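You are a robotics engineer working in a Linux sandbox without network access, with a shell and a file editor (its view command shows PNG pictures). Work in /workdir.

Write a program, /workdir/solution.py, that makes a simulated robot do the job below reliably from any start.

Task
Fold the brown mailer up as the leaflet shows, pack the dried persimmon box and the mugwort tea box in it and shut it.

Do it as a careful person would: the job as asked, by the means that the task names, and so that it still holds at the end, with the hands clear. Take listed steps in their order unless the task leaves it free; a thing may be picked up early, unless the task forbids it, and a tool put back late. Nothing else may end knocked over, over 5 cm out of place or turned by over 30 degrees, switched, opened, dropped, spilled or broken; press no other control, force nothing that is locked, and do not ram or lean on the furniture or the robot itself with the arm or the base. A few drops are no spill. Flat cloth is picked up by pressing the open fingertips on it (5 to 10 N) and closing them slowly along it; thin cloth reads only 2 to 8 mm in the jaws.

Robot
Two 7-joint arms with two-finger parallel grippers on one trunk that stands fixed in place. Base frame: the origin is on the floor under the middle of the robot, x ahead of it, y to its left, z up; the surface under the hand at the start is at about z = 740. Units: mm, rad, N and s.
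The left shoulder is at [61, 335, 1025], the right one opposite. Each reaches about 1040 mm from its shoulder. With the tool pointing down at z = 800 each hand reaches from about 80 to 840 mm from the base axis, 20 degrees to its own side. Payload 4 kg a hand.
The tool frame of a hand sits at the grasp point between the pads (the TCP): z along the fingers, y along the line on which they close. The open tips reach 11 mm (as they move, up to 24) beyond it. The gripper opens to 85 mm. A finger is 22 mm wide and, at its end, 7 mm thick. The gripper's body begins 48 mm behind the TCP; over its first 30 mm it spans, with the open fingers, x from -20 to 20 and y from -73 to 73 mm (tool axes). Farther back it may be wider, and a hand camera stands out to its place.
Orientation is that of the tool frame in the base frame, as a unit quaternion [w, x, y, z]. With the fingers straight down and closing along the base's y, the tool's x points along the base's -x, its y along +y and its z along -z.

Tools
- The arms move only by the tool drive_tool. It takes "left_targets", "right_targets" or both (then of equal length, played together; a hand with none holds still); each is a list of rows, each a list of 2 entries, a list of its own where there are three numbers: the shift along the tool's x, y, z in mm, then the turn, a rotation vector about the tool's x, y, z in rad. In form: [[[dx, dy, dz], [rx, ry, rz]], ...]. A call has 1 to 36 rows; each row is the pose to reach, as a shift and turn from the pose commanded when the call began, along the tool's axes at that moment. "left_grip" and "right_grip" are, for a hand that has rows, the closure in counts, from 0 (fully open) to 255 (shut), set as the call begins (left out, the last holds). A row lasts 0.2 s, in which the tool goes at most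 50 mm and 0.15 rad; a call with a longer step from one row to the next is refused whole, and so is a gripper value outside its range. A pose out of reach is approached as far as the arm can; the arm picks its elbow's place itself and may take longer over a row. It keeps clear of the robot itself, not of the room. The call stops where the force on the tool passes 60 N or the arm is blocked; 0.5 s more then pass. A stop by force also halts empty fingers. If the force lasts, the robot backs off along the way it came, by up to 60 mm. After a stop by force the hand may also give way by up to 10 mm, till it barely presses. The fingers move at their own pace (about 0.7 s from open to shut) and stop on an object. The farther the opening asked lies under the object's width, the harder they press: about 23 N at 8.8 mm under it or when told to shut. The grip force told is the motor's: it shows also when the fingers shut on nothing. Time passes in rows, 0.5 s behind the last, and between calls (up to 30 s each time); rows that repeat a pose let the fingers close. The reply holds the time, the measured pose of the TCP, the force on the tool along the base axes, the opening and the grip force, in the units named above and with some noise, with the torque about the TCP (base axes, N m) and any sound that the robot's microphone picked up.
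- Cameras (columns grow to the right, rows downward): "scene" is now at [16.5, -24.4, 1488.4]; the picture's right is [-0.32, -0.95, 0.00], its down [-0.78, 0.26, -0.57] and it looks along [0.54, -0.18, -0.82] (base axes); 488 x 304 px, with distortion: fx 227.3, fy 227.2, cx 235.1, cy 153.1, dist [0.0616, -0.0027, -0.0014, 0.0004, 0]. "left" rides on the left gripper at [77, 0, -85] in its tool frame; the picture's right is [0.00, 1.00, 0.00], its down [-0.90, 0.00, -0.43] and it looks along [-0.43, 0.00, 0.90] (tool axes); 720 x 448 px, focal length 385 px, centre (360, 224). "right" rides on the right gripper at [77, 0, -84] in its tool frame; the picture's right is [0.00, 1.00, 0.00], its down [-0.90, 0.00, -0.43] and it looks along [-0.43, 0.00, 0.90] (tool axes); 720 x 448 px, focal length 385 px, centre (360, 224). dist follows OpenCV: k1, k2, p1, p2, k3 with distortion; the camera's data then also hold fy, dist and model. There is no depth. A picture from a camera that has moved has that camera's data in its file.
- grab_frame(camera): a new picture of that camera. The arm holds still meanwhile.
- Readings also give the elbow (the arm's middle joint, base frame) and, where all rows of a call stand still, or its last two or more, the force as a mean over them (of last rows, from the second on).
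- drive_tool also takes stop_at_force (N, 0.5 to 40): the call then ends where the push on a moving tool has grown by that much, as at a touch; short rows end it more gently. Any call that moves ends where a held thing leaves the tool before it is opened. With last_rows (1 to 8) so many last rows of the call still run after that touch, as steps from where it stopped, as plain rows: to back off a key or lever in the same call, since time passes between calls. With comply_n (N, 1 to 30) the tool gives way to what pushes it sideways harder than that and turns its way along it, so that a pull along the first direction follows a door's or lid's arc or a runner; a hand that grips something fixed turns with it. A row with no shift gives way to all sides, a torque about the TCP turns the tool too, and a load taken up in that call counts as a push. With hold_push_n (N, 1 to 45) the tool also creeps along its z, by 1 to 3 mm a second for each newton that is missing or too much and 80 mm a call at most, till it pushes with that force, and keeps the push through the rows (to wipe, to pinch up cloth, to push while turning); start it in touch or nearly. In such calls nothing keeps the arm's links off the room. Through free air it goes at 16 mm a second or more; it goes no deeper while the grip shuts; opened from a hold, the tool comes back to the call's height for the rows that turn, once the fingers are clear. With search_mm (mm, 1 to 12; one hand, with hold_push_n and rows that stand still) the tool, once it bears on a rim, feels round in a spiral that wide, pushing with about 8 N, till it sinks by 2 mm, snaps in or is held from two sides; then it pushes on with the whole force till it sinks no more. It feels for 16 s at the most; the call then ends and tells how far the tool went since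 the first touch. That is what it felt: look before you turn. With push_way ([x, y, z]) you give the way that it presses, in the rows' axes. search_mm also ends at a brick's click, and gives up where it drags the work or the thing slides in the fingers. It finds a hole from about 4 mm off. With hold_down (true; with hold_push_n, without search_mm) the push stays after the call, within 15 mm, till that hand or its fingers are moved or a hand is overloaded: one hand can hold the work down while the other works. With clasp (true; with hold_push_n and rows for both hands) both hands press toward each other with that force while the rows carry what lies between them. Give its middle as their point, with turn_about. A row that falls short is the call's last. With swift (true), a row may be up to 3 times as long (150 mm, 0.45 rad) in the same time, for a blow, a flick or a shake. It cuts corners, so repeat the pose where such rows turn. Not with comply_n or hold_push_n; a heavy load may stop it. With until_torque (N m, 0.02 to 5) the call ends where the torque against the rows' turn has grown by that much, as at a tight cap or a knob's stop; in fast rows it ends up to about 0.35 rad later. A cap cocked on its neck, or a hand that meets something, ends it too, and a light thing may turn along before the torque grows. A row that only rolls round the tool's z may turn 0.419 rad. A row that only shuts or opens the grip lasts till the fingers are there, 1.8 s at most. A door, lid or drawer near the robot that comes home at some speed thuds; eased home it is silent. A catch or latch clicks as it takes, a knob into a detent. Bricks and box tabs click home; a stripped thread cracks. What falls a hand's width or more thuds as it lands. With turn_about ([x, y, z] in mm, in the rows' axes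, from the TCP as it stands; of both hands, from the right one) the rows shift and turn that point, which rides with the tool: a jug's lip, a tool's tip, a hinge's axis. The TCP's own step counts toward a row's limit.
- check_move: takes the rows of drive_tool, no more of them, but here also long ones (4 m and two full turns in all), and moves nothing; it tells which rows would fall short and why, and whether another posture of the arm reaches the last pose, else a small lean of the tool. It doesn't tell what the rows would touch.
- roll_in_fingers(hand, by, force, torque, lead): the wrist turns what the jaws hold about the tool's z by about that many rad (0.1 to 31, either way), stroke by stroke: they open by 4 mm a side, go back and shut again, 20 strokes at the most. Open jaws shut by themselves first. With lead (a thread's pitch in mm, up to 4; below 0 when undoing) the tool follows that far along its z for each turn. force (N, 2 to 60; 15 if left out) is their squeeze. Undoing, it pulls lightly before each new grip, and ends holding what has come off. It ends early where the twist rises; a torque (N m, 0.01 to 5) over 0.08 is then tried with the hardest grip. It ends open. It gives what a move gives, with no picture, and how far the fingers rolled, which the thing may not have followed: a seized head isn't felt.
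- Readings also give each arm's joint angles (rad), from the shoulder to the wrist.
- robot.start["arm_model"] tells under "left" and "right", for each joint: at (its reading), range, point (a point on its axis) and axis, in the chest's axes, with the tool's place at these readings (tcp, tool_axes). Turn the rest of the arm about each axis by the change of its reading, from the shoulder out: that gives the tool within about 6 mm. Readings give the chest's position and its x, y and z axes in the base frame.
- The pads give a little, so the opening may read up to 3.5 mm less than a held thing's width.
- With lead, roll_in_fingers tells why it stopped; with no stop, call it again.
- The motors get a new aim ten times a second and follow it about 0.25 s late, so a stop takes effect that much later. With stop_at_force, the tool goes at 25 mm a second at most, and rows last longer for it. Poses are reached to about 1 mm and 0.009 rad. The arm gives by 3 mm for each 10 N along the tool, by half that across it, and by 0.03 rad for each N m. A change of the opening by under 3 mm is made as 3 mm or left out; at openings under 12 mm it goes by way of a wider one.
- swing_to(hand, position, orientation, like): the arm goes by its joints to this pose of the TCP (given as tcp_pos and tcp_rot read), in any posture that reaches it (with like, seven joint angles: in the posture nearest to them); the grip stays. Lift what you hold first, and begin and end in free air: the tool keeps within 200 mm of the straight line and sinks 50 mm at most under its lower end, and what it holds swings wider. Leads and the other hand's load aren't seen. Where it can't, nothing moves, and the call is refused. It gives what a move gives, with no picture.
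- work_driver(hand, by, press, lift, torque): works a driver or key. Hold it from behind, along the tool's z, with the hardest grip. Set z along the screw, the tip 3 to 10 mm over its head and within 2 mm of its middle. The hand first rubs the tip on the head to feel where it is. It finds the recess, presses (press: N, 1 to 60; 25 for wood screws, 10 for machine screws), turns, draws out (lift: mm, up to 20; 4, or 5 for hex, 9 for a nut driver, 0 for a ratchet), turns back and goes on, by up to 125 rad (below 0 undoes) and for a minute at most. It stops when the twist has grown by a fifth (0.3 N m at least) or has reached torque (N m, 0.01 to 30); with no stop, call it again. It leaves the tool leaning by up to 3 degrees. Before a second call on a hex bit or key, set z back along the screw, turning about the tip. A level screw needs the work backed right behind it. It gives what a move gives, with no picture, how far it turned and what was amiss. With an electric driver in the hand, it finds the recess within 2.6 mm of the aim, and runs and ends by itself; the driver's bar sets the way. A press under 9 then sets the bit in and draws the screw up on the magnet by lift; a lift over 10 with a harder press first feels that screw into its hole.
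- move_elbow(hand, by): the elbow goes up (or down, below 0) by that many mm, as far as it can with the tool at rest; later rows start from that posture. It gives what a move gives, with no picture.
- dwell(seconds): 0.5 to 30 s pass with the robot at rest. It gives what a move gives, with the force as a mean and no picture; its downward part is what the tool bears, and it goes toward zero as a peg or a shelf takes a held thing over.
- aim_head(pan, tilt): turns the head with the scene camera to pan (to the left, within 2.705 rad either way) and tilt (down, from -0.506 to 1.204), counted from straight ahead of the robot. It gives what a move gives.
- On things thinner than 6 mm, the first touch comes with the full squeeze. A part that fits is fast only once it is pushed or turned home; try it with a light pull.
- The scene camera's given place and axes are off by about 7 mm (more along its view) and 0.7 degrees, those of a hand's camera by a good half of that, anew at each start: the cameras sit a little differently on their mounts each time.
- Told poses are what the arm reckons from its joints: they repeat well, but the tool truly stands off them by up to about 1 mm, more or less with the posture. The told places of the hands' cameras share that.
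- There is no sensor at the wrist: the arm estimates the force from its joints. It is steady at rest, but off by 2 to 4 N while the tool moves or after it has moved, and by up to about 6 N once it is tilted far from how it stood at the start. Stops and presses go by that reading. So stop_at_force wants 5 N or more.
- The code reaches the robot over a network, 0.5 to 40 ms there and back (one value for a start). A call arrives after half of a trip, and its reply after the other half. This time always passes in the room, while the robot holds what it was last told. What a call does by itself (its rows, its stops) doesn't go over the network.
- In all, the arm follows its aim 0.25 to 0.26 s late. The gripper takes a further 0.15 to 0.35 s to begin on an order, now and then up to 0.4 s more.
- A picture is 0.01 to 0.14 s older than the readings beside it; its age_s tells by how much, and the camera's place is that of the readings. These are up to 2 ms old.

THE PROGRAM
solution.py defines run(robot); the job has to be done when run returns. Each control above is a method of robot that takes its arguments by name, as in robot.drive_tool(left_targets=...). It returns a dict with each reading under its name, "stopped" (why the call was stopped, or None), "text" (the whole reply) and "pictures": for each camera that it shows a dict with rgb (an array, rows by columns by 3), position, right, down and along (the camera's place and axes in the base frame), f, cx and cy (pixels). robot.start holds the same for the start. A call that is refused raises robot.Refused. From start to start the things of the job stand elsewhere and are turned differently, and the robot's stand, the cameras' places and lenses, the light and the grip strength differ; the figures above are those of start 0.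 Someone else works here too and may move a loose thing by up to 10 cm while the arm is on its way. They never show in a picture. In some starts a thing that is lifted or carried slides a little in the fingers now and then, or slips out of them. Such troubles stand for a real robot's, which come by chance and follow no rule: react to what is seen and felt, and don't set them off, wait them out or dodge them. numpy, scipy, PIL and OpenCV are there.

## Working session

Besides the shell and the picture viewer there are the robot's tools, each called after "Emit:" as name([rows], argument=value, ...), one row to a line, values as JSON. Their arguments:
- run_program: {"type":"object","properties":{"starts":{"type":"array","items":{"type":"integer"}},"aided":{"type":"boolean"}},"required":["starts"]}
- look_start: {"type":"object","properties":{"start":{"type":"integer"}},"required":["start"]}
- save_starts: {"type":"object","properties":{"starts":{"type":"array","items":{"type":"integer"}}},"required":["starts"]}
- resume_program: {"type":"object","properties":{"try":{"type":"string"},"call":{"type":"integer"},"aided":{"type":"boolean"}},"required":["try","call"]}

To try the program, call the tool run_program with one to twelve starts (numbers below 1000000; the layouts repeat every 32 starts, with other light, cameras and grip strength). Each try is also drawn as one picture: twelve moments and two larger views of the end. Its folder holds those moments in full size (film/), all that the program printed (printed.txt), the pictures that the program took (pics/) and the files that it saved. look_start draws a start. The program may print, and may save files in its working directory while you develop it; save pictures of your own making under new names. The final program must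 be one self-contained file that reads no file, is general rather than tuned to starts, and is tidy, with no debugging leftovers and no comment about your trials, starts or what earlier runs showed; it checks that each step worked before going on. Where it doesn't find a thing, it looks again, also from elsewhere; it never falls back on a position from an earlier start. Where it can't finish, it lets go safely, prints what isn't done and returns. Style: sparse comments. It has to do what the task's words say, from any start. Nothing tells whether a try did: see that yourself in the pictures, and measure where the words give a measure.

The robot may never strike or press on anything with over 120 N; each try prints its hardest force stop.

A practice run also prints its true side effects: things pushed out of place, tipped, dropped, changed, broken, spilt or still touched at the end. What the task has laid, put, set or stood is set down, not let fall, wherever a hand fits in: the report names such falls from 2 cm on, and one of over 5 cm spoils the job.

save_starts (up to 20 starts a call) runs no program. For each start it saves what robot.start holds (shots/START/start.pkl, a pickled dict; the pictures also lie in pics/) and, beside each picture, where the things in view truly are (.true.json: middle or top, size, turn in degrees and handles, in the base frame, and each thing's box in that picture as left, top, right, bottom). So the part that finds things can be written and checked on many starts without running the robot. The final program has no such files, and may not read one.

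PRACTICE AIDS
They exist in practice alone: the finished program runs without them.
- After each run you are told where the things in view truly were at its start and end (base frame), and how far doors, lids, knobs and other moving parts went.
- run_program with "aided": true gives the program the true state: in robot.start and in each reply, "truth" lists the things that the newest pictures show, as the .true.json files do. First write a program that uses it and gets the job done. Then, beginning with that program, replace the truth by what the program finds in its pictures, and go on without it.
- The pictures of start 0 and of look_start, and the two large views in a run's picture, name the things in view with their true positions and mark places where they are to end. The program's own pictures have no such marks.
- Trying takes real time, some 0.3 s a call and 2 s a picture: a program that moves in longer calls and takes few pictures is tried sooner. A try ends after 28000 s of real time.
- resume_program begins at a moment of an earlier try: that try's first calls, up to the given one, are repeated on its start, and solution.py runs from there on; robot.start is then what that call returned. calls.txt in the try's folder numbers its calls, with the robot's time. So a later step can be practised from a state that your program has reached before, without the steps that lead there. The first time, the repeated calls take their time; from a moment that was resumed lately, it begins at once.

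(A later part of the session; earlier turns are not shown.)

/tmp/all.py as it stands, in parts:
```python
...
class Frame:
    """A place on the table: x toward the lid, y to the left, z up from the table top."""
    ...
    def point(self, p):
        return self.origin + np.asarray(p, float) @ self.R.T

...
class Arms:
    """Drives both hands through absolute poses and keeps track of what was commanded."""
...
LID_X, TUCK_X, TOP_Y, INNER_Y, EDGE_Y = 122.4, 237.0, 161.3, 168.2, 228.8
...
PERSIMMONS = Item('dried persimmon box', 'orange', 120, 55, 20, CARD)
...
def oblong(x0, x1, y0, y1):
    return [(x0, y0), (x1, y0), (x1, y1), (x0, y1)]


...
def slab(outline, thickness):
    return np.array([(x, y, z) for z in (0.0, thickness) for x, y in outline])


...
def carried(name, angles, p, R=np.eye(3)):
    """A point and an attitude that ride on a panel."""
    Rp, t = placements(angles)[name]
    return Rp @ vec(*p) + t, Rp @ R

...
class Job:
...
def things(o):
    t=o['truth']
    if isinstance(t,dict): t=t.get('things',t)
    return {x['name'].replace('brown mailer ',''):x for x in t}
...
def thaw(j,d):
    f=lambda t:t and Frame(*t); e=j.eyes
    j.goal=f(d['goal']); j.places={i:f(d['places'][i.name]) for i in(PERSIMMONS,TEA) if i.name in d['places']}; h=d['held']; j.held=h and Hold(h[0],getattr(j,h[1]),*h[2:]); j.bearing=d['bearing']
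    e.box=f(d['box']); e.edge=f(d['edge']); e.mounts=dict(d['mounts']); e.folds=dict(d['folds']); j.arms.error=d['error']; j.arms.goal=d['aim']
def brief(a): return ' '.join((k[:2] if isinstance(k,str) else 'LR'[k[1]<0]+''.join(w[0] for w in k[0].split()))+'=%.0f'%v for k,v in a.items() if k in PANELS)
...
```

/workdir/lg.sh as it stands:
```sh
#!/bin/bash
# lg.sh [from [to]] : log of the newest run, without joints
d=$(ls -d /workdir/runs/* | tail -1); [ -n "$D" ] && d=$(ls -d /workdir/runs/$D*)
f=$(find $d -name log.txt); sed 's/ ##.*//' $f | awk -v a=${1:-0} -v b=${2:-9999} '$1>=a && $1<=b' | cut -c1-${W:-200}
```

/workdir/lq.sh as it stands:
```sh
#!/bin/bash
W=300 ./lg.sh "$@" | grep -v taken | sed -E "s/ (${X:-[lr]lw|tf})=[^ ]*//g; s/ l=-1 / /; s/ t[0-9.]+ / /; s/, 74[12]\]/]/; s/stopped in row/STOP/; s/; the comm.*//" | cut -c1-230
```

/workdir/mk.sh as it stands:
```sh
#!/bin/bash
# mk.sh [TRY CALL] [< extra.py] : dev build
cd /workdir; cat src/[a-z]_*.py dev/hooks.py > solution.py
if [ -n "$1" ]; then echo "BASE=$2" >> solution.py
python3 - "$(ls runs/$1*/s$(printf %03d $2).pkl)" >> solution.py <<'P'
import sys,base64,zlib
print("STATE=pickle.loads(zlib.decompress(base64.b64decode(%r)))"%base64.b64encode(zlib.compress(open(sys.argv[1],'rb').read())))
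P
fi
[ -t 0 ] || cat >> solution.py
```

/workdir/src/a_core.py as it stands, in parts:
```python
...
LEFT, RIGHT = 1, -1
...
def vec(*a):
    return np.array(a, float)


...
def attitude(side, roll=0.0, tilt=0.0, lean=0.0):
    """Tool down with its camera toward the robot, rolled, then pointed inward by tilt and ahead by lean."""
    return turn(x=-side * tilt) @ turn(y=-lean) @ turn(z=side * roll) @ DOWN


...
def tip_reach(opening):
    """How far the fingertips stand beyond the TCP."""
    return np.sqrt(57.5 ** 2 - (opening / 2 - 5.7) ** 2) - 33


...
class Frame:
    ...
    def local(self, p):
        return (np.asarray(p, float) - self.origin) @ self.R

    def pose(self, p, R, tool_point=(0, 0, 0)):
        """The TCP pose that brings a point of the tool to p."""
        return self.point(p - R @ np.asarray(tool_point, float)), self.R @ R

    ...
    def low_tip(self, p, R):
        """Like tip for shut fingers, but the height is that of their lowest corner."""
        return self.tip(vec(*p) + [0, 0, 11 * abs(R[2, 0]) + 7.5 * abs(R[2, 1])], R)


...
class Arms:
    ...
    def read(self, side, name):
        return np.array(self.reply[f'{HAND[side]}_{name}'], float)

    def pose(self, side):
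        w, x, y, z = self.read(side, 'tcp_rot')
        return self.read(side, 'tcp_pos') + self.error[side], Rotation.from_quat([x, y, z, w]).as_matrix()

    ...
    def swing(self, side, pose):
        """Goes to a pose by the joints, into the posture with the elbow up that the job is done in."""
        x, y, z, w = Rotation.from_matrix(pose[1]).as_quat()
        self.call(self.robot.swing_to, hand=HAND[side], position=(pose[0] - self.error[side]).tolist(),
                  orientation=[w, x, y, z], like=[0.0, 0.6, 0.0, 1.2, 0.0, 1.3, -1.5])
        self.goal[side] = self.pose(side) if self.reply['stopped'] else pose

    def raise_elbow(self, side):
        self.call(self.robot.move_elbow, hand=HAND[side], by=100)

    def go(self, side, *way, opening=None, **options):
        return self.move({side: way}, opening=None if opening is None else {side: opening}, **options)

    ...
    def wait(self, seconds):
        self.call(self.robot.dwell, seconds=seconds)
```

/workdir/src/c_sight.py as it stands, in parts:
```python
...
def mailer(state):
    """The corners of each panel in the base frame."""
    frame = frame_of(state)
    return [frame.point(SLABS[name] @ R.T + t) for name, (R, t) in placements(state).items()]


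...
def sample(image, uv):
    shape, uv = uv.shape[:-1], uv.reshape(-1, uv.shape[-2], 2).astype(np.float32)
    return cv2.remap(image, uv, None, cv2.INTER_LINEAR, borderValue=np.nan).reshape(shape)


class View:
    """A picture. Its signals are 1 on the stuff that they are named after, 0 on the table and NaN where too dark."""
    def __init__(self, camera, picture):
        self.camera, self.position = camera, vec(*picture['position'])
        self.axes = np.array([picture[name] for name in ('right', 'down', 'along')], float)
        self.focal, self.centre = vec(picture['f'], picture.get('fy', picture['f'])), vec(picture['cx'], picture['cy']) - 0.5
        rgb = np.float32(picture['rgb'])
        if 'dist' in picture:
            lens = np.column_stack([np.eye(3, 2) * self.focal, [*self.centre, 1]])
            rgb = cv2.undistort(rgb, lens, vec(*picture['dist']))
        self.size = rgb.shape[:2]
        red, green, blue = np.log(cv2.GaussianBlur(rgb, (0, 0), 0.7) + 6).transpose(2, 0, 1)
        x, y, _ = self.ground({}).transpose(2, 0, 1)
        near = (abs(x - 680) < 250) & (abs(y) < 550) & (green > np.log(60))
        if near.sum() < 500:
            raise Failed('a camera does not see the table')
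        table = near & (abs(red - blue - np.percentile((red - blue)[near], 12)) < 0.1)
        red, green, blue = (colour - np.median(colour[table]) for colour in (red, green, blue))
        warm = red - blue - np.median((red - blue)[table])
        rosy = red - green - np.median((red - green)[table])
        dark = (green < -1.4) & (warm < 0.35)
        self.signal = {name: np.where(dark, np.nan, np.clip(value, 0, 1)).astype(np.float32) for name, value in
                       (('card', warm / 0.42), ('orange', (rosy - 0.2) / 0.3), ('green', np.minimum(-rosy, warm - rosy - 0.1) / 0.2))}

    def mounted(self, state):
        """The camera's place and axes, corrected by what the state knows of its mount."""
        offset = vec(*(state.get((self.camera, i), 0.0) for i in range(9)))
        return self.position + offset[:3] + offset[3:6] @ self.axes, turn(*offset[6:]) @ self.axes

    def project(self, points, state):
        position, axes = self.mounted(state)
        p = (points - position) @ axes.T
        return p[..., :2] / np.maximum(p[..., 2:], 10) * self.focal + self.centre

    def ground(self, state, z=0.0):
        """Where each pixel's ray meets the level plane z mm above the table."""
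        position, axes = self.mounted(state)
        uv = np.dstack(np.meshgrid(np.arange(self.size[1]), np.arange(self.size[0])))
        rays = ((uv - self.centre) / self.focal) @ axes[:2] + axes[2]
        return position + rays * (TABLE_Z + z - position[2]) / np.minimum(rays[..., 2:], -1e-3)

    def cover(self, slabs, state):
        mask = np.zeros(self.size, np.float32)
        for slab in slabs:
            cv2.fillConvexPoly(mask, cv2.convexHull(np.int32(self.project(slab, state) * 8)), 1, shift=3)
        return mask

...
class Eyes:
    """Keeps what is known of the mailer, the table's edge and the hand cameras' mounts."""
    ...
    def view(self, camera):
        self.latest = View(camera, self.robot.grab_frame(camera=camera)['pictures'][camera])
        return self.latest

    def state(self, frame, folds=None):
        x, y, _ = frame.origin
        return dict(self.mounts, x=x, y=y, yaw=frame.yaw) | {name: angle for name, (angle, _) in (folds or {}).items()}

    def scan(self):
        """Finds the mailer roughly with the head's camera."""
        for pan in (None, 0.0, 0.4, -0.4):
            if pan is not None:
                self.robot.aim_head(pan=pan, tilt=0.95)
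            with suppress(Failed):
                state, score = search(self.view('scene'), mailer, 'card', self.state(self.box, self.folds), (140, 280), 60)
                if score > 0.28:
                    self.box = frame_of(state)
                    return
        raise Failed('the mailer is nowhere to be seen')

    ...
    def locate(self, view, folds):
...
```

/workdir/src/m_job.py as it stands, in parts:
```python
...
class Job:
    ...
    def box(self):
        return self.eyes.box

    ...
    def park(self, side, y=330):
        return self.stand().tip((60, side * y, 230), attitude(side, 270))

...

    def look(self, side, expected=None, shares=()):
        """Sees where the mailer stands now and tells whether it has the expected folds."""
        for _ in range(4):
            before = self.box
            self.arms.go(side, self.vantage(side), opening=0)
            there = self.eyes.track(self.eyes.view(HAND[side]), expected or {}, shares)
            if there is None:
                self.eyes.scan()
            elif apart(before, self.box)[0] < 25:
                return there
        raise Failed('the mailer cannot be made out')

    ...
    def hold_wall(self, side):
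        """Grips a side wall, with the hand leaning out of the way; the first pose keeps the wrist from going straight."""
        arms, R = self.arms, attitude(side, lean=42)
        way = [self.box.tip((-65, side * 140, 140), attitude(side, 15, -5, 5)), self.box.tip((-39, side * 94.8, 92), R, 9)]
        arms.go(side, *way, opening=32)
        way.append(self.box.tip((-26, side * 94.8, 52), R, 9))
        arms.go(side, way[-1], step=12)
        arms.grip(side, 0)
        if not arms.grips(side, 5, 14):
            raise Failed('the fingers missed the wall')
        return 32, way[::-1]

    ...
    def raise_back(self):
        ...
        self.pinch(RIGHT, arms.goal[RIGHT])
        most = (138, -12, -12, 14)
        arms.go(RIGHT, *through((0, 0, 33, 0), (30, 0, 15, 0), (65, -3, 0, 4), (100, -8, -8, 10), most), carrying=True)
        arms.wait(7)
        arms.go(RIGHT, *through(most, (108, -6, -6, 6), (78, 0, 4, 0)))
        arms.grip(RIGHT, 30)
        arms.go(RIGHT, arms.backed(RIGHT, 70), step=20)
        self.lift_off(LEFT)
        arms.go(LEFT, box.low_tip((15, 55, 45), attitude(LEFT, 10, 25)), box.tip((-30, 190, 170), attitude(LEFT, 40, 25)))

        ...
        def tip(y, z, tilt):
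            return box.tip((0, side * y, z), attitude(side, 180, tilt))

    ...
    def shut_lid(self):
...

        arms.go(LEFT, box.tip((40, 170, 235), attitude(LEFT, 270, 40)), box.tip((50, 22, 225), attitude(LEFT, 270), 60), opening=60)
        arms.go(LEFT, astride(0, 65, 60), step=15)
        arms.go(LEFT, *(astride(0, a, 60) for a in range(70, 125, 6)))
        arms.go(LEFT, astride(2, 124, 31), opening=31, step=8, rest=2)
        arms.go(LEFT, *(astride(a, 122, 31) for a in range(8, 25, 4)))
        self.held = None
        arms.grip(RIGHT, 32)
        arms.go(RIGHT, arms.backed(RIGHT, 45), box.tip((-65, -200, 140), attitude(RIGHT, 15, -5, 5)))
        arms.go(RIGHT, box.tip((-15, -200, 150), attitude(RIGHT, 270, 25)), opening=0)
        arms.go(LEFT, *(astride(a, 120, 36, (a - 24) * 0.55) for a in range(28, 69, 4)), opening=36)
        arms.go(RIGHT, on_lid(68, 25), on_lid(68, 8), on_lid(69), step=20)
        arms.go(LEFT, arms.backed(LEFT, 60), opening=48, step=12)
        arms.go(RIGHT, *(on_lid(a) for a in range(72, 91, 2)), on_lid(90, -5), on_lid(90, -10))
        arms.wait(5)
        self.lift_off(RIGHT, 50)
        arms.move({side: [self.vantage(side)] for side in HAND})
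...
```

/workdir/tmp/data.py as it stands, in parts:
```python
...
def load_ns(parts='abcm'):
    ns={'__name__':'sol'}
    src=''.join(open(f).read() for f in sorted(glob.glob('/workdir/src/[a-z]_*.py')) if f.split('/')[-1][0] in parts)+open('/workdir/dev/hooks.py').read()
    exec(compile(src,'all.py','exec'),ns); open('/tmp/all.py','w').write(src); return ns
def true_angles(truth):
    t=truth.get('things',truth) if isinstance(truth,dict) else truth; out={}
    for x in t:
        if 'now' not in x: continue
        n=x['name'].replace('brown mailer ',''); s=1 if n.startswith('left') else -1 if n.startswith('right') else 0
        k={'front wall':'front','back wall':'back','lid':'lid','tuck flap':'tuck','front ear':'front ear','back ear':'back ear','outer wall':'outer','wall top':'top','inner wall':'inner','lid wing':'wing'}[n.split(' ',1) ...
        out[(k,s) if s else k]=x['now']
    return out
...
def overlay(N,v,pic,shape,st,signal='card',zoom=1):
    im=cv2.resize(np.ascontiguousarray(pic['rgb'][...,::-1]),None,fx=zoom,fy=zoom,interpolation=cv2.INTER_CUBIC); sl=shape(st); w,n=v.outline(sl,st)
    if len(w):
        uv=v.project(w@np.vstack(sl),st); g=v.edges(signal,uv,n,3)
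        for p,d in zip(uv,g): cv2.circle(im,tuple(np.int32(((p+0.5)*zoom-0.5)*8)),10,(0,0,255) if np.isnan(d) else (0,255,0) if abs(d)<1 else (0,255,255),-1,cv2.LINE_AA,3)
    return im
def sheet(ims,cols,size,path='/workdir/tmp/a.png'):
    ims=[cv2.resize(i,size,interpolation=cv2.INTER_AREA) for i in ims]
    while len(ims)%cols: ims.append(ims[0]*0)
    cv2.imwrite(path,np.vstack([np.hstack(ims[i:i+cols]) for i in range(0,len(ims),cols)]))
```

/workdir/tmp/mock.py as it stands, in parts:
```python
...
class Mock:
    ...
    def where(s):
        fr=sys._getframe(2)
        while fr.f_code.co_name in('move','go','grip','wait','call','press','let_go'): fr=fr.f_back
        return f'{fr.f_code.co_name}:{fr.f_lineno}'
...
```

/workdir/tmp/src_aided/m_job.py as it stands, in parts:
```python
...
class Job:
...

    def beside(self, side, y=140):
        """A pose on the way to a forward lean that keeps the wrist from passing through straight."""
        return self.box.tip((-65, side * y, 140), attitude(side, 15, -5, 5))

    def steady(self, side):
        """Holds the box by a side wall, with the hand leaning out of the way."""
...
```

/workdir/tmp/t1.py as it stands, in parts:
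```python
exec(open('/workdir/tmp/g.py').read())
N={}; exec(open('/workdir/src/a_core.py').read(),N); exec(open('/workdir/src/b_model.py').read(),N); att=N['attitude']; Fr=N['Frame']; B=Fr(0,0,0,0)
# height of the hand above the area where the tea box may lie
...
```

```bash
cd /workdir && cat > tmp/jj.py <<'E'
import sys,re,json
for d in sys.argv[1:]:
    print(d); last=[None,None]; lastl=['','']
    for l in open(f'/workdir/runs/{d}/log.txt'):
        if '##' not in l: continue
        q=re.findall(r'\[[^\]]*\]',l.split('##')[1])
        if len(q)<2: continue
        for i in (0,1):
            v=json.loads(q[i]); p=last[i]
            if p and ((v[5]<0)!=(p[5]<0) or (abs(v[5])<0.3 and abs(v[5]-p[5])>0.1) or (abs(v[6])>2.85>=abs(p[6])) or (abs(v[4])>2.6>=abs(p[4]))): print('  ',lastl[i],'->',*l.split()[:2],'LR'[i],p,v)
            if v!=p and (p is None or max(abs(a-b) for a,b in zip(v,p))>0.03): lastl[i]=' '.join(l.split()[:2])
            last[i]=v
E
python3 tmp/jj.py 054_start17 054_start25 054_start3 054_start4 054_start1 054_start12; for s in 17 25 3 4 1 12; do grep -E 'heard' runs/054_start$s/log.txt | awk '{printf "%s %s; ",$1,$2}'; grep -c square_up runs/054_start$s/log.txt;  done
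```

```text
054_start17
   90 fold_ears:866 -> 91 fold_ears:875 L [-0.848, 1.061, -0.948, 2.166, -0.464, 0.37, 0.579] [-0.787, 1.229, -0.901, 2.152, -0.429, 0.232, 0.642]
054_start25
   52 lift_off:686 -> 53 raise_back:830 L [1.073, 0.777, 0.101, 2.253, 2.07, 0.649, 0.096] [0.028, 0.424, 0.178, 1.826, 2.545, -1.051, -0.213]
   128 crease_side:911 -> 129 crease_side:912 L [-0.056, 0.759, 0.066, 1.876, 2.028, -0.962, -0.621] [0.738, 0.705, 0.529, 1.662, 2.66, -0.887, -1.623]
   135 look:630 -> 137 roll_side:928 L [0.255, 0.23, 0.473, 2.082, 2.321, -0.82, -2.475] [0.19, 0.572, 0.131, 1.834, 2.78, -0.752, -0.117]
   185 release:703 -> 202 approach:957 L [0.726, 0.365, 1.121, 2.08, 2.14, -1.033, -2.283] [0.559, 1.292, 1.953, 1.531, 1.635, -2.051, -3.063]
   203 clear:607 -> 205 clear:612 L [0.552, 1.199, 1.951, 1.491, 1.71, -2.053, -3.056] [-0.079, 0.538, -0.005, 1.297, 0.005, 1.302, -1.501]
054_start3
054_start4
   84 fold_ears:866 -> 85 fold_ears:875 L [-0.904, 1.065, -0.955, 2.169, -0.412, 0.394, 0.555] [-0.84, 1.232, -0.901, 2.161, -0.375, 0.253, 0.618]
054_start1
   44 lift_off:686 -> 45 raise_back:830 L [0.892, 0.787, -0.15, 2.224, 1.974, 0.796, 0.241] [0.182, 0.435, 0.377, 1.834, 2.464, -1.086, -0.15]
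   120 crease_side:911 -> 121 crease_side:912 L [-0.082, 0.757, 0.021, 1.895, 2.014, -0.92, -0.635] [0.737, 0.703, 0.511, 1.662, 2.676, -0.874, -1.676]
   127 look:630 -> 129 roll_side:928 L [0.265, 0.209, 0.461, 2.114, 2.313, -0.778, -2.505] [0.199, 0.565, 0.129, 1.848, 2.777, -0.738, -0.148]
   177 release:703 -> 194 approach:957 L [0.768, 0.332, 1.136, 2.124, 2.135, -0.984, -2.311] [0.616, 1.244, 1.902, 1.576, 1.693, -1.972, -3.058]
   195 clear:607 -> 197 clear:612 L [0.586, 1.208, 1.974, 1.52, 1.712, -2.056, -3.063] [-0.075, 0.541, 0.007, 1.295, -0.007, 1.302, -1.489]
054_start12
151 hold_wall_to:746; 189 hold_wall_to:746; 12
153 hold_wall_to:746; 191 hold_wall_to:746; 12
145 hold_wall_to:746; 183 hold_wall_to:746; 8
145 hold_wall_to:746; 183 hold_wall_to:746; 8
145 hold_wall_to:746; 183 hold_wall_to:746; 8
154 hold_wall_to:746; 192 hold_wall_to:746; 12
```

```bash
cd /workdir && cat > tmp/sp.py <<'E'
import sys; sys.path.insert(0,'/workdir/tmp')
from data import *
N=load_ns(); globals().update({k:v for k,v in N.items() if not k.startswith('__')})
def load(run,n):
    d=pickle.load(open(f'/workdir/runs/{run}/v{n:03d}.pkl','rb')); j=Job.__new__(Job); j.eyes=Eyes(None); j.arms=Arms.__new__(Arms); thaw(j,d['state']); return d,j,View(d['camera'],d['pic'])
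if __name__=='__main__':
    ims=[]
    for run,n in(('054_start4',207),('054_start25',213)):
        d,j,v=load(run,n); im=np.ascontiguousarray(d['pic']['rgb'][...,::-1]); ims+=[im,cv2.cvtColor(np.uint8(np.nan_to_num(v.signal['orange'])*255),cv2.COLOR_GRAY2BGR)]
    sheet(ims,2,(720,448))
E
python3 tmp/sp.py
```

```text
(no output)
```

View /workdir/tmp/a.png

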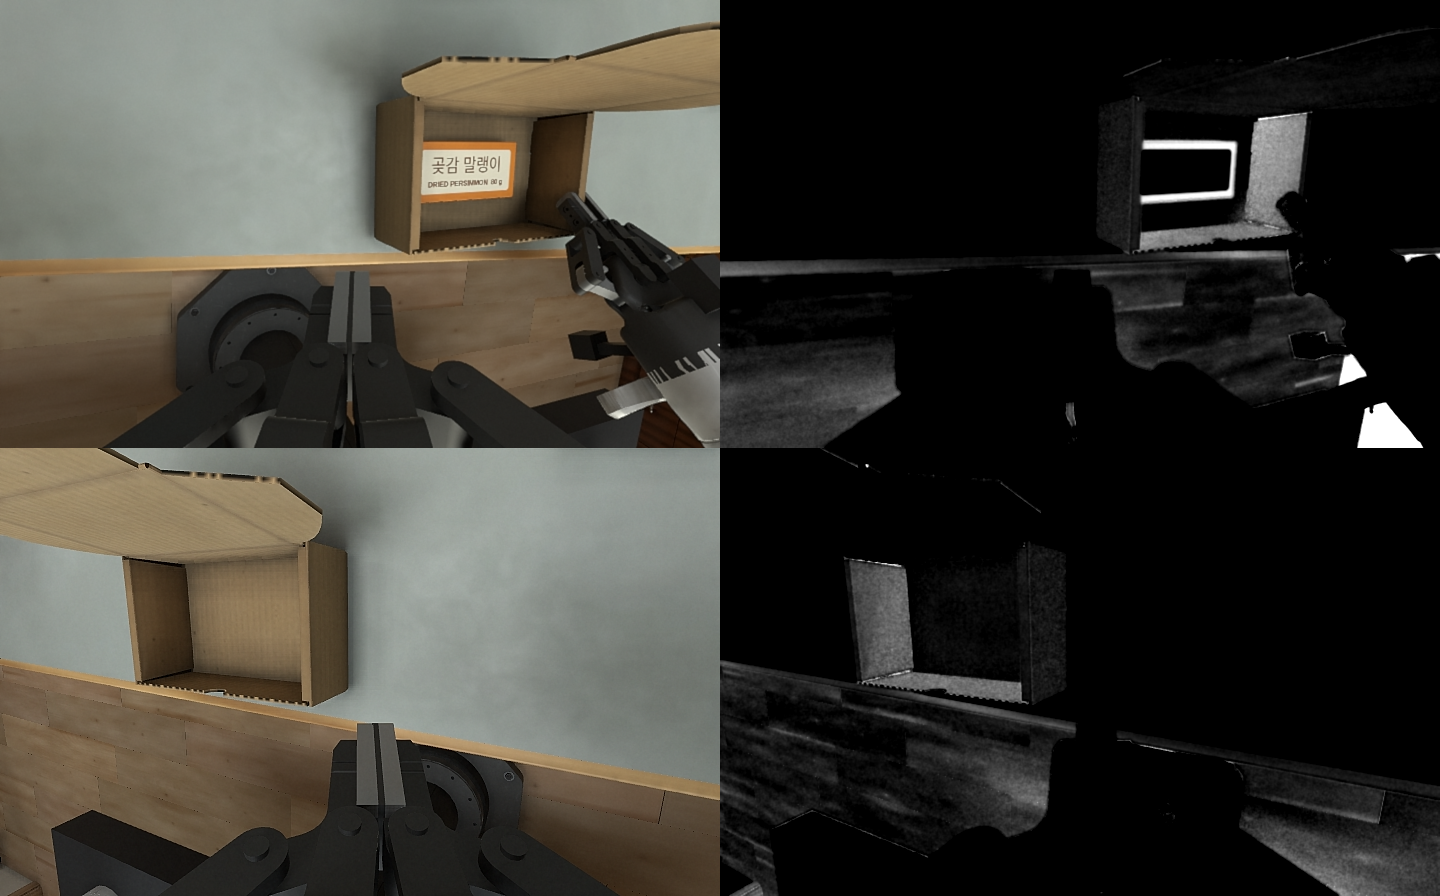

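```bash
cd /workdir && cat > tmp/sp2.py <<'E'
from sp import *
def colours(d,v):
    rgb=np.float32(d['pic']['rgb']); red,green,blue=np.log(cv2.GaussianBlur(rgb,(0,0),0.7)+6).transpose(2,0,1)
    x,y,_=v.ground({}).transpose(2,0,1); near=(abs(x-680)<250)&(abs(y)<550)&(green>np.log(60)); table=near&(abs(red-blue-np.percentile((red-blue)[near],12))<0.1)
    red,green,blue=(c-np.median(c[table]) for c in(red,green,blue)); return red,red-green,red-blue
np.set_printoptions(precision=2,suppress=True,linewidth=170)
for run in sorted(glob.glob('/workdir/runs/054*')):
    run=run.split('/')[-1]
    for l in open(f'/workdir/runs/{run}/log.txt'):
        if '>> spot dried' not in l or int(l.split()[0])<30 or 'true' not in l: continue
        n=int(l.split()[0]); d,j,v=load(run,n); t=things(d)[PERSIMMONS.name]; F=Frame(*t['centre'][:2],t['yaw']+90); z=t['centre'][2]-740+10
        ring=np.array([(s*24,y,z) for s in(-1,1) for y in np.linspace(-40,40,30)]); uv=v.project(F.point(ring),j.eyes.mounts)
        red,rosy,warm=colours(d,v); item=v.cover([F.point(slab(oblong(-36,36,-70,70),24)+(0,0,z-22))],j.eyes.mounts)>0
        card=(v.cover(mailer(j.eyes.state(j.box,j.eyes.folds)),j.eyes.mounts)>0)&~item&(rosy>0.33)&(red>-1.6)
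        print(run,n,'ring red',np.nanpercentile(sample(red,uv),[10,90]),'rosy',np.nanpercentile(sample(rosy,uv),[25,90]),'| card',card.sum(),*( ('red',np.percentile(red[card],[50,98]),'rosy',np.percentile(rosy[card],[50,98])) if card.sum()>50 else ()))
E
cd tmp && python3 sp2.py
```

```text
054_start1 212 ring red [0.22 0.36] rosy [0.47 0.5 ] | card 0
054_start1 214 ring red [0.03 0.41] rosy [0.48 0.56] | card 0
054_start1 224 ring red [0.27 0.33] rosy [0.49 0.5 ] | card 723 red [-0.99 -0.69] rosy [0.34 0.37]
054_start12 204 ring red [0.2  0.43] rosy [0.46 0.52] | card 13
054_start12 206 ring red [-0.02  0.45] rosy [0.5  0.59] | card 0
054_start12 216 ring red [0.36 0.42] rosy [0.49 0.5 ] | card 2877 red [-0.83 -0.52] rosy [0.34 0.38]
054_start17 201 ring red [0.22 0.38] rosy [0.46 0.51] | card 434 red [-0.84 -0.72] rosy [0.36 0.4 ]
054_start17 203 ring red [-0.1   0.38] rosy [0.49 0.57] | card 0
054_start17 213 ring red [0.28 0.33] rosy [0.49 0.5 ] | card 5312 red [-0.93 -0.64] rosy [0.35 0.4 ]
054_start17 224 ring red [0.35 0.4 ] rosy [0.5  0.51] | card 1259 red [-0.77 -0.53] rosy [0.34 0.37]
054_start25 213 ring red [0.01 0.13] rosy [0.17 0.18] | card 1542 red [-0.76 -0.61] rosy [0.34 0.36]
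054_start25 220 ring red [0.23 0.38] rosy [0.48 0.51] | card 0
054_start25 222 ring red [-0.53  0.21] rosy [0.02 0.14] | card 0
054_start25 224 ring red [-0.06  0.23] rosy [0.53 0.57] | card 0
054_start25 226 ring red [-0.01  0.37] rosy [0.5  0.57] | card 0
054_start25 236 ring red [0.24 0.3 ] rosy [0.5  0.51] | card 5234 red [-0.92 -0.61] rosy [0.34 0.38]
054_start3 195 ring red [0.27 0.32] rosy [0.41 0.5 ] | card 53 red [-1.05 -0.75] rosy [0.34 0.38]
054_start3 197 ring red [0.01 0.4 ] rosy [0.47 0.56] | card 0
054_start3 207 ring red [0.24 0.26] rosy [0.47 0.48] | card 4303 red [-0.9  -0.66] rosy [0.35 0.39]
054_start3 218 ring red [0.31 0.36] rosy [0.51 0.52] | card 2175 red [-0.77 -0.55] rosy [0.36 0.4 ]
054_start4 195 ring red [0.3  0.42] rosy [0.48 0.52] | card 162 red [-1.15 -0.74] rosy [0.38 0.41]
054_start4 197 ring red [-0.01  0.4 ] rosy [0.49 0.59] | card 0
054_start4 207 ring red [0.24 0.28] rosy [0.49 0.51] | card 6278 red [-0.96 -0.65] rosy [0.37 0.4 ]
054_start4 218 ring red [0.21 0.3 ] rosy [0.51 0.53] | card 2005 red [-0.78 -0.59] rosy [0.36 0.39]
```

```bash
cd /workdir && python3 - <<'E'
p='/workdir/src/c_sight.py'; s=open(p).read()
a=s.index("        self.signal = {name"); b=s.index("    def mounted")
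s=s[:a]+'''        signals = dict(card=warm / 0.42, orange=(rosy + 0.2 * red - 0.22) / 0.3, green=np.minimum(-rosy, warm - rosy - 0.1) / 0.2)
        self.signal = {name: np.float32(np.where(dark, np.nan, np.clip(value, 0, 1))) for name, value in signals.items()}

'''+s[b:]
open(p,'w').write(s)
p='/workdir/src/m_job.py'; s=open(p).read()
def rep(a,b):
    global s
    assert s.count(a)==1,(a,s.count(a)); s=s.replace(a,b)
rep('''            with suppress(Failed):
                p, R = arms.goal[side]
                x, y, z = self.box.local(p)
                arms.go(side, *((self.box.point((x, out, max(z, 150))), R) for out in (y, side * max(side * y, 250))))
            arms.swing(side, self.park(side))
''','''            self.withdraw(side)

    def withdraw(self, side):
        p, R = self.arms.goal[side]
        x, y, z = self.box.local(p)
        with suppress(Failed):
            self.arms.go(side, *((self.box.point((x, out, max(z, 150))), R) for out in (y, side * max(side * y, 280))))
        self.arms.swing(side, self.park(side))
''')
rep('''        for _ in range(4):
            before = self.box
''','''        for _ in range(4):
            before = self.box
            if self.arms.wrist_flipped(side):
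                self.withdraw(side)
''')
rep('''    def look(self, side''','''    def beside(self, side, y=140):
        """A pose on the way to and from a forward lean that keeps the wrist from passing through straight."""
        return self.box.tip((-65, side * y, 140), attitude(side, 15, -5, 5))

    def look(self, side''')
rep('''"""Grips a side wall, with the hand leaning out of the way; the first pose keeps the wrist from going straight."""''','''"""Grips a side wall, with the hand leaning out of the way."""''')
rep("way = [self.box.tip((-65, side * 140, 140), attitude(side, 15, -5, 5)), self","way = [self.beside(side), self")
rep("box.tip((-65, -200, 140), attitude(RIGHT, 15, -5, 5)))","self.beside(RIGHT, 200))")
rep("arms.go(LEFT, box.low_tip((15, 55, 45), attitude(LEFT, 10, 25)), box.tip((-30, 190, 170), attitude(LEFT, 40, 25)))","arms.go(LEFT, self.beside(LEFT))")
open(p,'w').write(s)
p='/workdir/src/a_core.py'; s=open(p).read()
rep('''    def raise_elbow(''','''    def wrist_flipped(self, side):
        return self.read(side, 'joint angles')[5] < 0

    def raise_elbow(''')
open(p,'w').write(s)
E
ls runs/054_start3/s2*; cat > run5.py <<'E'
DEC=1
plain_shut=Job.shut_lid
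def shut_more(self):
    plain_shut(self); arms=self.arms
    self.look(LEFT); box=self.box
    def low():
        arms.go(LEFT,box.tip((-10,175,80),attitude(LEFT,270,82))); self.eyes.view('left')
    def on_lid(above,y=-62):
        p,_=carried('lid',{'back':90,'lid':90},(LID_X+85,y,0)); return box.pose(p+vec(0,0,above),attitude(RIGHT,270,25),(11,0,tip_reach(0)))
    low(); arms.wait(20); low()
    for depth,t,step in((10,0.5,2),(10,20,12),(18,5,12),(10,30,12)):
        arms.go(RIGHT,on_lid(40),on_lid(18)); arms.go(RIGHT,on_lid(-depth),step=4); arms.wait(t); arms.go(RIGHT,on_lid(20),step=step); arms.wait(3); low()
    arms.wait(20)
Job.shut_lid=shut_more
E
./mk.sh 054_start3 242 < run5.py
```

```text
runs/054_start3/s218.pkl
runs/054_start3/s242.pkl
runs/054_start3/s252.pkl
runs/054_start3/s262.pkl
runs/054_start3/s280.pkl
```

Emit:
resume_program(try="054_start3", call=242, aided=true)

```text
start 3: the program ran to its end; ended at 839 s after 91 calls; force stops 0; side effects: none; picture: runs/055_start3/film.png
truly, at the start (base frame, mm): brown mailer middle [618.0, -201.0, 741.0], turned -72.0 degrees; dried persimmon box middle [730.0, 195.0, 750.0], turned -90.0 degrees; brown mailer inside top [622.0, -200.0, 743.0], turned -72.0 degrees; mugwort tea box middle [730.0, -475.0, 749.0], turned -90.0 degrees; brown mailer right front ear middle [571.0, -344.0, 741.0], turned to -0.0 degrees (shut 90.0, open 0.0); brown mailer front wall middle [532.0, -229.0, 741.0], turned to 0.0 degrees (shut 90.0, open 0.0); brown mailer left inner wall middle [556.0, -12.0, 741.0], turned to 0.0 degrees (shut 90.0, open 0.0); brown mailer right outer wall middle [658.0, -325.0, 741.0], turned to -0.0 degrees (shut 90.0, open 0.0); brown mailer right wall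 top middle [669.0, -358.0, 741.0], turned to 0.0 degrees (shut 90.0, open 0.0); brown mailer left wall top middle [567.0, -44.0, 741.0], turned to 0.0 degrees (shut 90.0, open 0.0); brown mailer right inner wall middle [680.0, -391.0, 741.0], turned to 0.0 degrees (shut 90.0, open 0.0); brown mailer left outer wall middle [578.0, -78.0, 741.0], turned to -0.0 degrees (shut 90.0, open 0.0); brown mailer left back ear middle [665.0, -58.0, 741.0], turned to 0.0 degrees (shut 90.0, open 0.0); brown mailer left front ear middle [496.0, -114.0, 741.0], turned to -0.0 degrees (shut 90.0, open 0.0); brown mailer right back ear middle [740.0, -289.0, 741.0], turned to 0.0 degrees (shut 90.0, open 0.0); brown mailer left lid wing middle [755.0, -40.0, 741.0], turned to 0.0 degrees (shut 90.0, open 0.0)
truly, at the end (base frame, mm): brown mailer right wall top middle [576.0, -147.0, 804.0], turned to 91.8 degrees (shut 90.0, open 0.0); brown mailer right lid wing middle [577.0, -137.0, 779.0], turned to 95.7 degrees (shut 90.0, open 0.0); brown mailer lid middle [574.0, -52.0, 803.0], turned to 90.9 degrees (shut 90.0, open 0.0); brown mailer right inner wall middle [576.0, -143.0, 773.0], turned to 87.6 degrees (shut 90.0, open 0.0); brown mailer right outer wall middle [576.0, -151.0, 773.0], turned to 89.6 degrees (shut 90.0, open 0.0); brown mailer tuck flap middle [517.0, -54.0, 773.0], turned to 88.7 degrees (shut 90.0, open 0.0); brown mailer front wall middle [514.0, -54.0, 773.0], turned to 89.5 degrees (shut 90.0, open 0.0); brown mailer back wall middle [632.0, -50.0, 773.0], turned to 90.9 degrees (shut 90.0, open 0.0); brown mailer left lid wing middle [571.0, 33.0, 779.0], turned to 94.7 degrees (shut 90.0, open 0.0); brown mailer left wall top middle [570.0,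 43.0, 804.0], turned to 92.1 degrees (shut 90.0, open 0.0); brown mailer left inner wall middle [571.0, 39.0, 773.0], turned to 87.3 degrees (shut 90.0, open 0.0); brown mailer left outer wall middle [570.0, 46.0, 773.0], turned to 89.6 degrees (shut 90.0, open 0.0)
truly, parts that move: brown mailer right front ear turns from 90 (shut) to 0 (open) degrees: -0 at the start, -0 to 156.5 on the way, 89.5 at the end; brown mailer front wall turns from 90 (shut) to 0 (open) degrees: 0 at the start, 0 to 131.7 on the way, 89.5 at the end; brown mailer left inner wall turns from 90 (shut) to 0 (open) degrees: 0 at the start, 0 to 110 on the way, 87.3 at the end; brown mailer right outer wall turns from 90 (shut) to 0 (open) degrees: -0 at the start, -0 to 90.4 on the way, 89.6 at the end; brown mailer right wall top turns from 90 (shut) to 0 (open) degrees: 0 at the start, 0 to 98.9 on the way, 91.8 at the end; brown mailer left wall top turns from 90 (shut) to 0 (open) degrees: 0 at the start, -0.2 to 98.9 on the way, 92.1 at the end; brown mailer right inner wall turns from 90 (shut) to 0 (open) degrees: 0 at the start, 0 to 109.6 on the way, 87.6 at the end; brown mailer left outer wall turns from 90 (shut) to 0 (open) degrees: -0 at the start, -0.1 to 90.5 on the way, 89.6 at the end
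The mailer is folded up, packed and shut.
```

```bash
cd /workdir; X='[lr][fb]e|bw|fw|[lr]ow|[lr]wt|[lr]iw'; export X; D=055_start3 ./lq.sh 288 340 | cut -c1-170
```

```text
288 shut_lid:1073 R[-14.9 -199.8 149.4] F[0 -2 -1] o0/32 llw=94.8 l=22.5 rlw=95.7 tf=118.9 M[568, -54] 2 0 
289 shut_lid:1074 L[-28.5 20.6 82.5] F[-1 -1 4] o37/3 llw=94.8 l=69.8 rlw=95.7 tf=114.6 M[572, -54] 2 0 
290 shut_lid:1075 R[-20.5 -51.9 100.3] F[0 -1 0] o0/32 llw=94.8 l=69.9 rlw=95.7 tf=114.3 M[573, -54] 2 0 
291 shut_lid:1076 L[-52.5 21.5 138.0] F[0 0 -1] o48/0 llw=94.8 l=68.8 rlw=95.7 tf=103.6 M[572, -53] 2 0 
292 shut_lid:1077 R[-26.2 -52.2 66.9] F[-4 -3 14] o0/30 l=91.3 rlw=95.7 tf=88.2 M[572, -53] 2 0 
293 shut_lid:1078 L[-52.9 21.6 138.1] F[-1 0 -1] o48/0 R[-26.0 -52.1 66.9] F[-4 -3 14] o0/30 l=91.5 rlw=95.7 tf=88.1 M[572, -53] 2 0 
294 lift_off:698 R[-26.0 -52.5 110.6] F[-2 -1 0] o0/32 llw=94.8 l=82.8 rlw=95.7 tf=96.0 M[572, -53] 2 0 
295 shut_lid:1080 L[-30.4 205.4 198.3] F[-1 -2 0] o48/0 R[-29.8 -205.3 194.5] F[0 -1 -1] o0/32 llw=94.8 rlw=95.7 M[572, -53] 2 0 
296 look:642 L[-30.1 204.8 195.8] F[-2 -3 -1] o0/32 llw=94.8 rlw=95.7 M[572, -53] 2 0 
297 >> track True err[0.7, 0.0, 0.1] 
298 low:1194 L[-10.3 174.6 80.5] F[-1 -2 -1] o0/32 llw=94.8 l=82.8 rlw=95.7 tf=96.0 M[572, -53] 2 0 
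300 shut_more:1197 L[-10.2 174.8 80.6] F[0 -1 -1] o0/33 R[-33.2 -206.6 194.3] F[0 -1 -1] o0/32 llw=94.8 l=82.8 rlw=95.7 tf=96.0 M[572, -53] 2 0 
301 low:1194 L[-10.2 174.8 80.6] F[0 -1 -1] o0/32 llw=94.8 l=82.8 rlw=95.7 tf=96.0 M[572, -53] 2 0 
303 shut_more:1199 R[-26.6 -52.0 88.2] F[0 -1 1] o0/32 l=82.8 rlw=95.7 tf=96.0 M[572, -53] 2 0 
304 shut_more:1199 R[-25.9 -51.7 67.0] F[-6 -4 15] o0/30 l=91.5 rlw=95.7 tf=88.1 M[572, -53] 2 0 
305 shut_more:1199 L[-10.4 174.7 80.8] F[0 -2 0] o0/32 R[-25.8 -51.7 67.0] F[-5 -4 15] o0/30 l=91.5 rlw=95.7 tf=88.1 M[572, -53] 2 0 
306 shut_more:1199 R[-26.5 -51.8 90.6] F[-1 0 0] o0/33 l=88.8 rlw=95.7 tf=90.8 M[572, -53] 2 0 
307 shut_more:1199 L[-10.2 174.7 80.6] F[0 -2 0] o0/32 R[-26.5 -51.8 90.4] F[-1 0 0] o0/32 l=88.8 rlw=95.7 tf=90.8 M[572, -53] 2 0 
308 low:1194 L[-10.2 174.7 80.6] F[0 -2 0] o0/32 l=88.8 rlw=95.7 tf=90.8 M[572, -53] 2 0 
310 shut_more:1199 R[-26.5 -52.5 88.8] F[-1 0 1] o0/32 l=88.8 rlw=95.7 tf=90.8 M[572, -53] 2 0 
311 shut_more:1199 R[-26.1 -51.5 66.9] F[-5 -2 13] o0/30 l=91.5 rlw=95.7 tf=88.1 M[572, -53] 2 0 
312 shut_more:1199 L[-10.4 174.7 80.8] F[0 -2 0] o0/32 R[-25.7 -51.4 66.9] F[-4 -2 13] o0/30 l=91.5 rlw=95.7 tf=88.1 M[573, -52] 2 0 
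313 shut_more:1199 R[-26.7 -52.1 90.6] F[-3 -1 -1] o0/33 l=89.3 rlw=95.7 tf=90.4 M[573, -52] 2 0 
314 shut_more:1199 L[-10.2 174.7 80.6] F[0 -2 0] o0/32 R[-26.5 -52.1 90.4] F[-3 -2 -1] o0/32 l=89.3 rlw=95.7 tf=90.4 M[573, -52] 2 0 
315 low:1194 L[-10.2 174.7 80.6] F[0 -2 0] o0/31 l=89.3 rlw=95.7 tf=90.4 M[573, -52] 2 0 
317 shut_more:1199 R[-25.8 -52.4 88.5] F[0 -2 0] o0/32 l=89.3 rlw=95.7 tf=90.4 M[573, -52] 2 0 
318 shut_more:1199 R[-25.7 -51.7 66.7] F[-8 -4 26] o0/30 l=91.5 rlw=95.7 tf=88.1 M[573, -52] 2 0 
319 shut_more:1199 L[-10.5 174.7 81.0] F[-1 -2 -1] o0/32 R[-25.5 -51.6 66.7] F[-8 -4 26] o0/30 l=91.5 rlw=95.7 tf=88.1 M[573, -52] 2 0 
320 shut_more:1199 R[-26.3 -52.1 90.1] F[-1 -2 1] o0/32 l=89.3 rlw=95.7 tf=90.3 M[573, -52] 2 0 
321 shut_more:1199 L[-10.2 174.7 80.6] F[-1 -2 0] o0/32 R[-26.1 -51.9 90.7] F[-1 -2 1] o0/32 l=89.3 rlw=95.7 tf=90.3 M[573, -52] 2 0 
322 low:1194 L[-10.2 174.7 80.6] F[-1 -2 0] o0/32 l=89.3 rlw=95.7 tf=90.3 M[573, -52] 2 0 
324 shut_more:1199 R[-26.1 -51.7 88.5] F[-1 -1 -1] o0/32 l=89.3 rlw=95.7 tf=90.3 M[573, -52] 2 0 
325 shut_more:1199 R[-25.5 -51.5 67.1] F[-5 -4 13] o0/30 l=91.5 rlw=95.7 tf=88.1 M[573, -52] 2 0 
326 shut_more:1199 L[-10.4 174.8 80.8] F[-1 -2 -1] o0/32 R[-24.9 -51.3 67.1] F[-4 -4 13] o0/30 l=91.5 rlw=95.7 tf=88.1 M[573, -52] 2 0 
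327 shut_more:1199 R[-26.0 -52.0 91.0] F[-1 0 -3] o0/32 l=90.9 rlw=95.7 tf=88.7 M[573, -52] 2 0 
328 shut_more:1199 L[-10.2 174.7 80.6] F[-1 -2 -1] o0/33 R[-25.9 -52.0 90.7] F[-1 0 -3] o0/32 l=90.9 rlw=95.7 tf=88.7 M[573, -52] 2 0 
329 low:1194 L[-10.2 174.7 80.6] F[-1 -2 -1] o0/32 l=90.9 rlw=95.7 tf=88.7 M[573, -52] 2 0 
331 shut_more:1200 L[-10.2 174.7 80.6] F[-1 -2 -1] o0/32 R[-25.9 -52.0 90.7] F[-1 0 -3] o0/32 l=90.9 rlw=95.7 tf=88.7 M[573, -52] 2 0 
332 look:642 L[-30.5 204.8 194.3] F[1 -1 -2] o0/32 llw=94.7 l=90.9 rlw=95.7 tf=88.7 M[573, -52] 2 0 
333 >> track True err[0.8, -0.4, -0.1] li=89 tu=91
```

```bash
cd /workdir/tmp && cat > sp3.py <<'E'
from sp import *
ims=[]
for n in(299,309,316,330):
    d,j,v=load('055_start3',n); e=j.eyes; f=dict(e.folds)
    for lid in((89,6),(84,6)):
        st,seen=e.locate(v,f|{'lid':lid,'tuck':(91,1)}); print(n,true_angles(d['truth']).get('lid'),brief(st),seen,round(st['x'],1),round(st['y'],1))
    ims.append(overlay(N,v,d['pic'],mailer,st))
sheet(ims,2,(720,448))
E
python3 sp3.py
```

```text
299 82.8 ba=91 li=89 Lw=96 Rw=96 fr=89 Rfe=89 Rbe=89 Lfe=89 Lbe=89 Lt=93 Li=87 Lo=89 Rt=93 Ri=87 Ro=90 tu=91 85 572.3 -50.3
299 82.8 ba=91 li=83 Lw=96 Rw=96 fr=89 Rfe=89 Rbe=89 Lfe=89 Lbe=89 Lt=93 Li=87 Lo=89 Rt=93 Ri=87 Ro=90 tu=91 150 572.4 -50.8
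309 88.8 ba=91 li=89 Lw=96 Rw=96 fr=89 Rfe=89 Rbe=89 Lfe=89 Lbe=89 Lt=93 Li=87 Lo=89 Rt=93 Ri=87 Ro=90 tu=91 130 571.7 -49.1
309 88.8 ba=91 li=83 Lw=96 Rw=96 fr=89 Rfe=89 Rbe=89 Lfe=89 Lbe=89 Lt=93 Li=87 Lo=89 Rt=93 Ri=87 Ro=90 tu=91 115 572.2 -50.0
316 89.3 ba=91 li=89 Lw=96 Rw=96 fr=89 Rfe=89 Rbe=89 Lfe=89 Lbe=89 Lt=93 Li=87 Lo=89 Rt=93 Ri=87 Ro=90 tu=91 130 571.8 -48.8
316 89.3 ba=91 li=83 Lw=96 Rw=96 fr=89 Rfe=89 Rbe=89 Lfe=89 Lbe=89 Lt=93 Li=87 Lo=89 Rt=93 Ri=87 Ro=90 tu=91 110 572.4 -50.0
330 90.9 ba=91 li=89 Lw=96 Rw=96 fr=89 Rfe=89 Rbe=89 Lfe=89 Lbe=89 Lt=93 Li=87 Lo=89 Rt=93 Ri=87 Ro=90 tu=91 125 572.1 -48.7
330 90.9 ba=91 li=86 Lw=96 Rw=96 fr=89 Rfe=89 Rbe=89 Lfe=89 Lbe=89 Lt=93 Li=87 Lo=89 Rt=93 Ri=87 Ro=90 tu=91 155 572.5 -48.7
```

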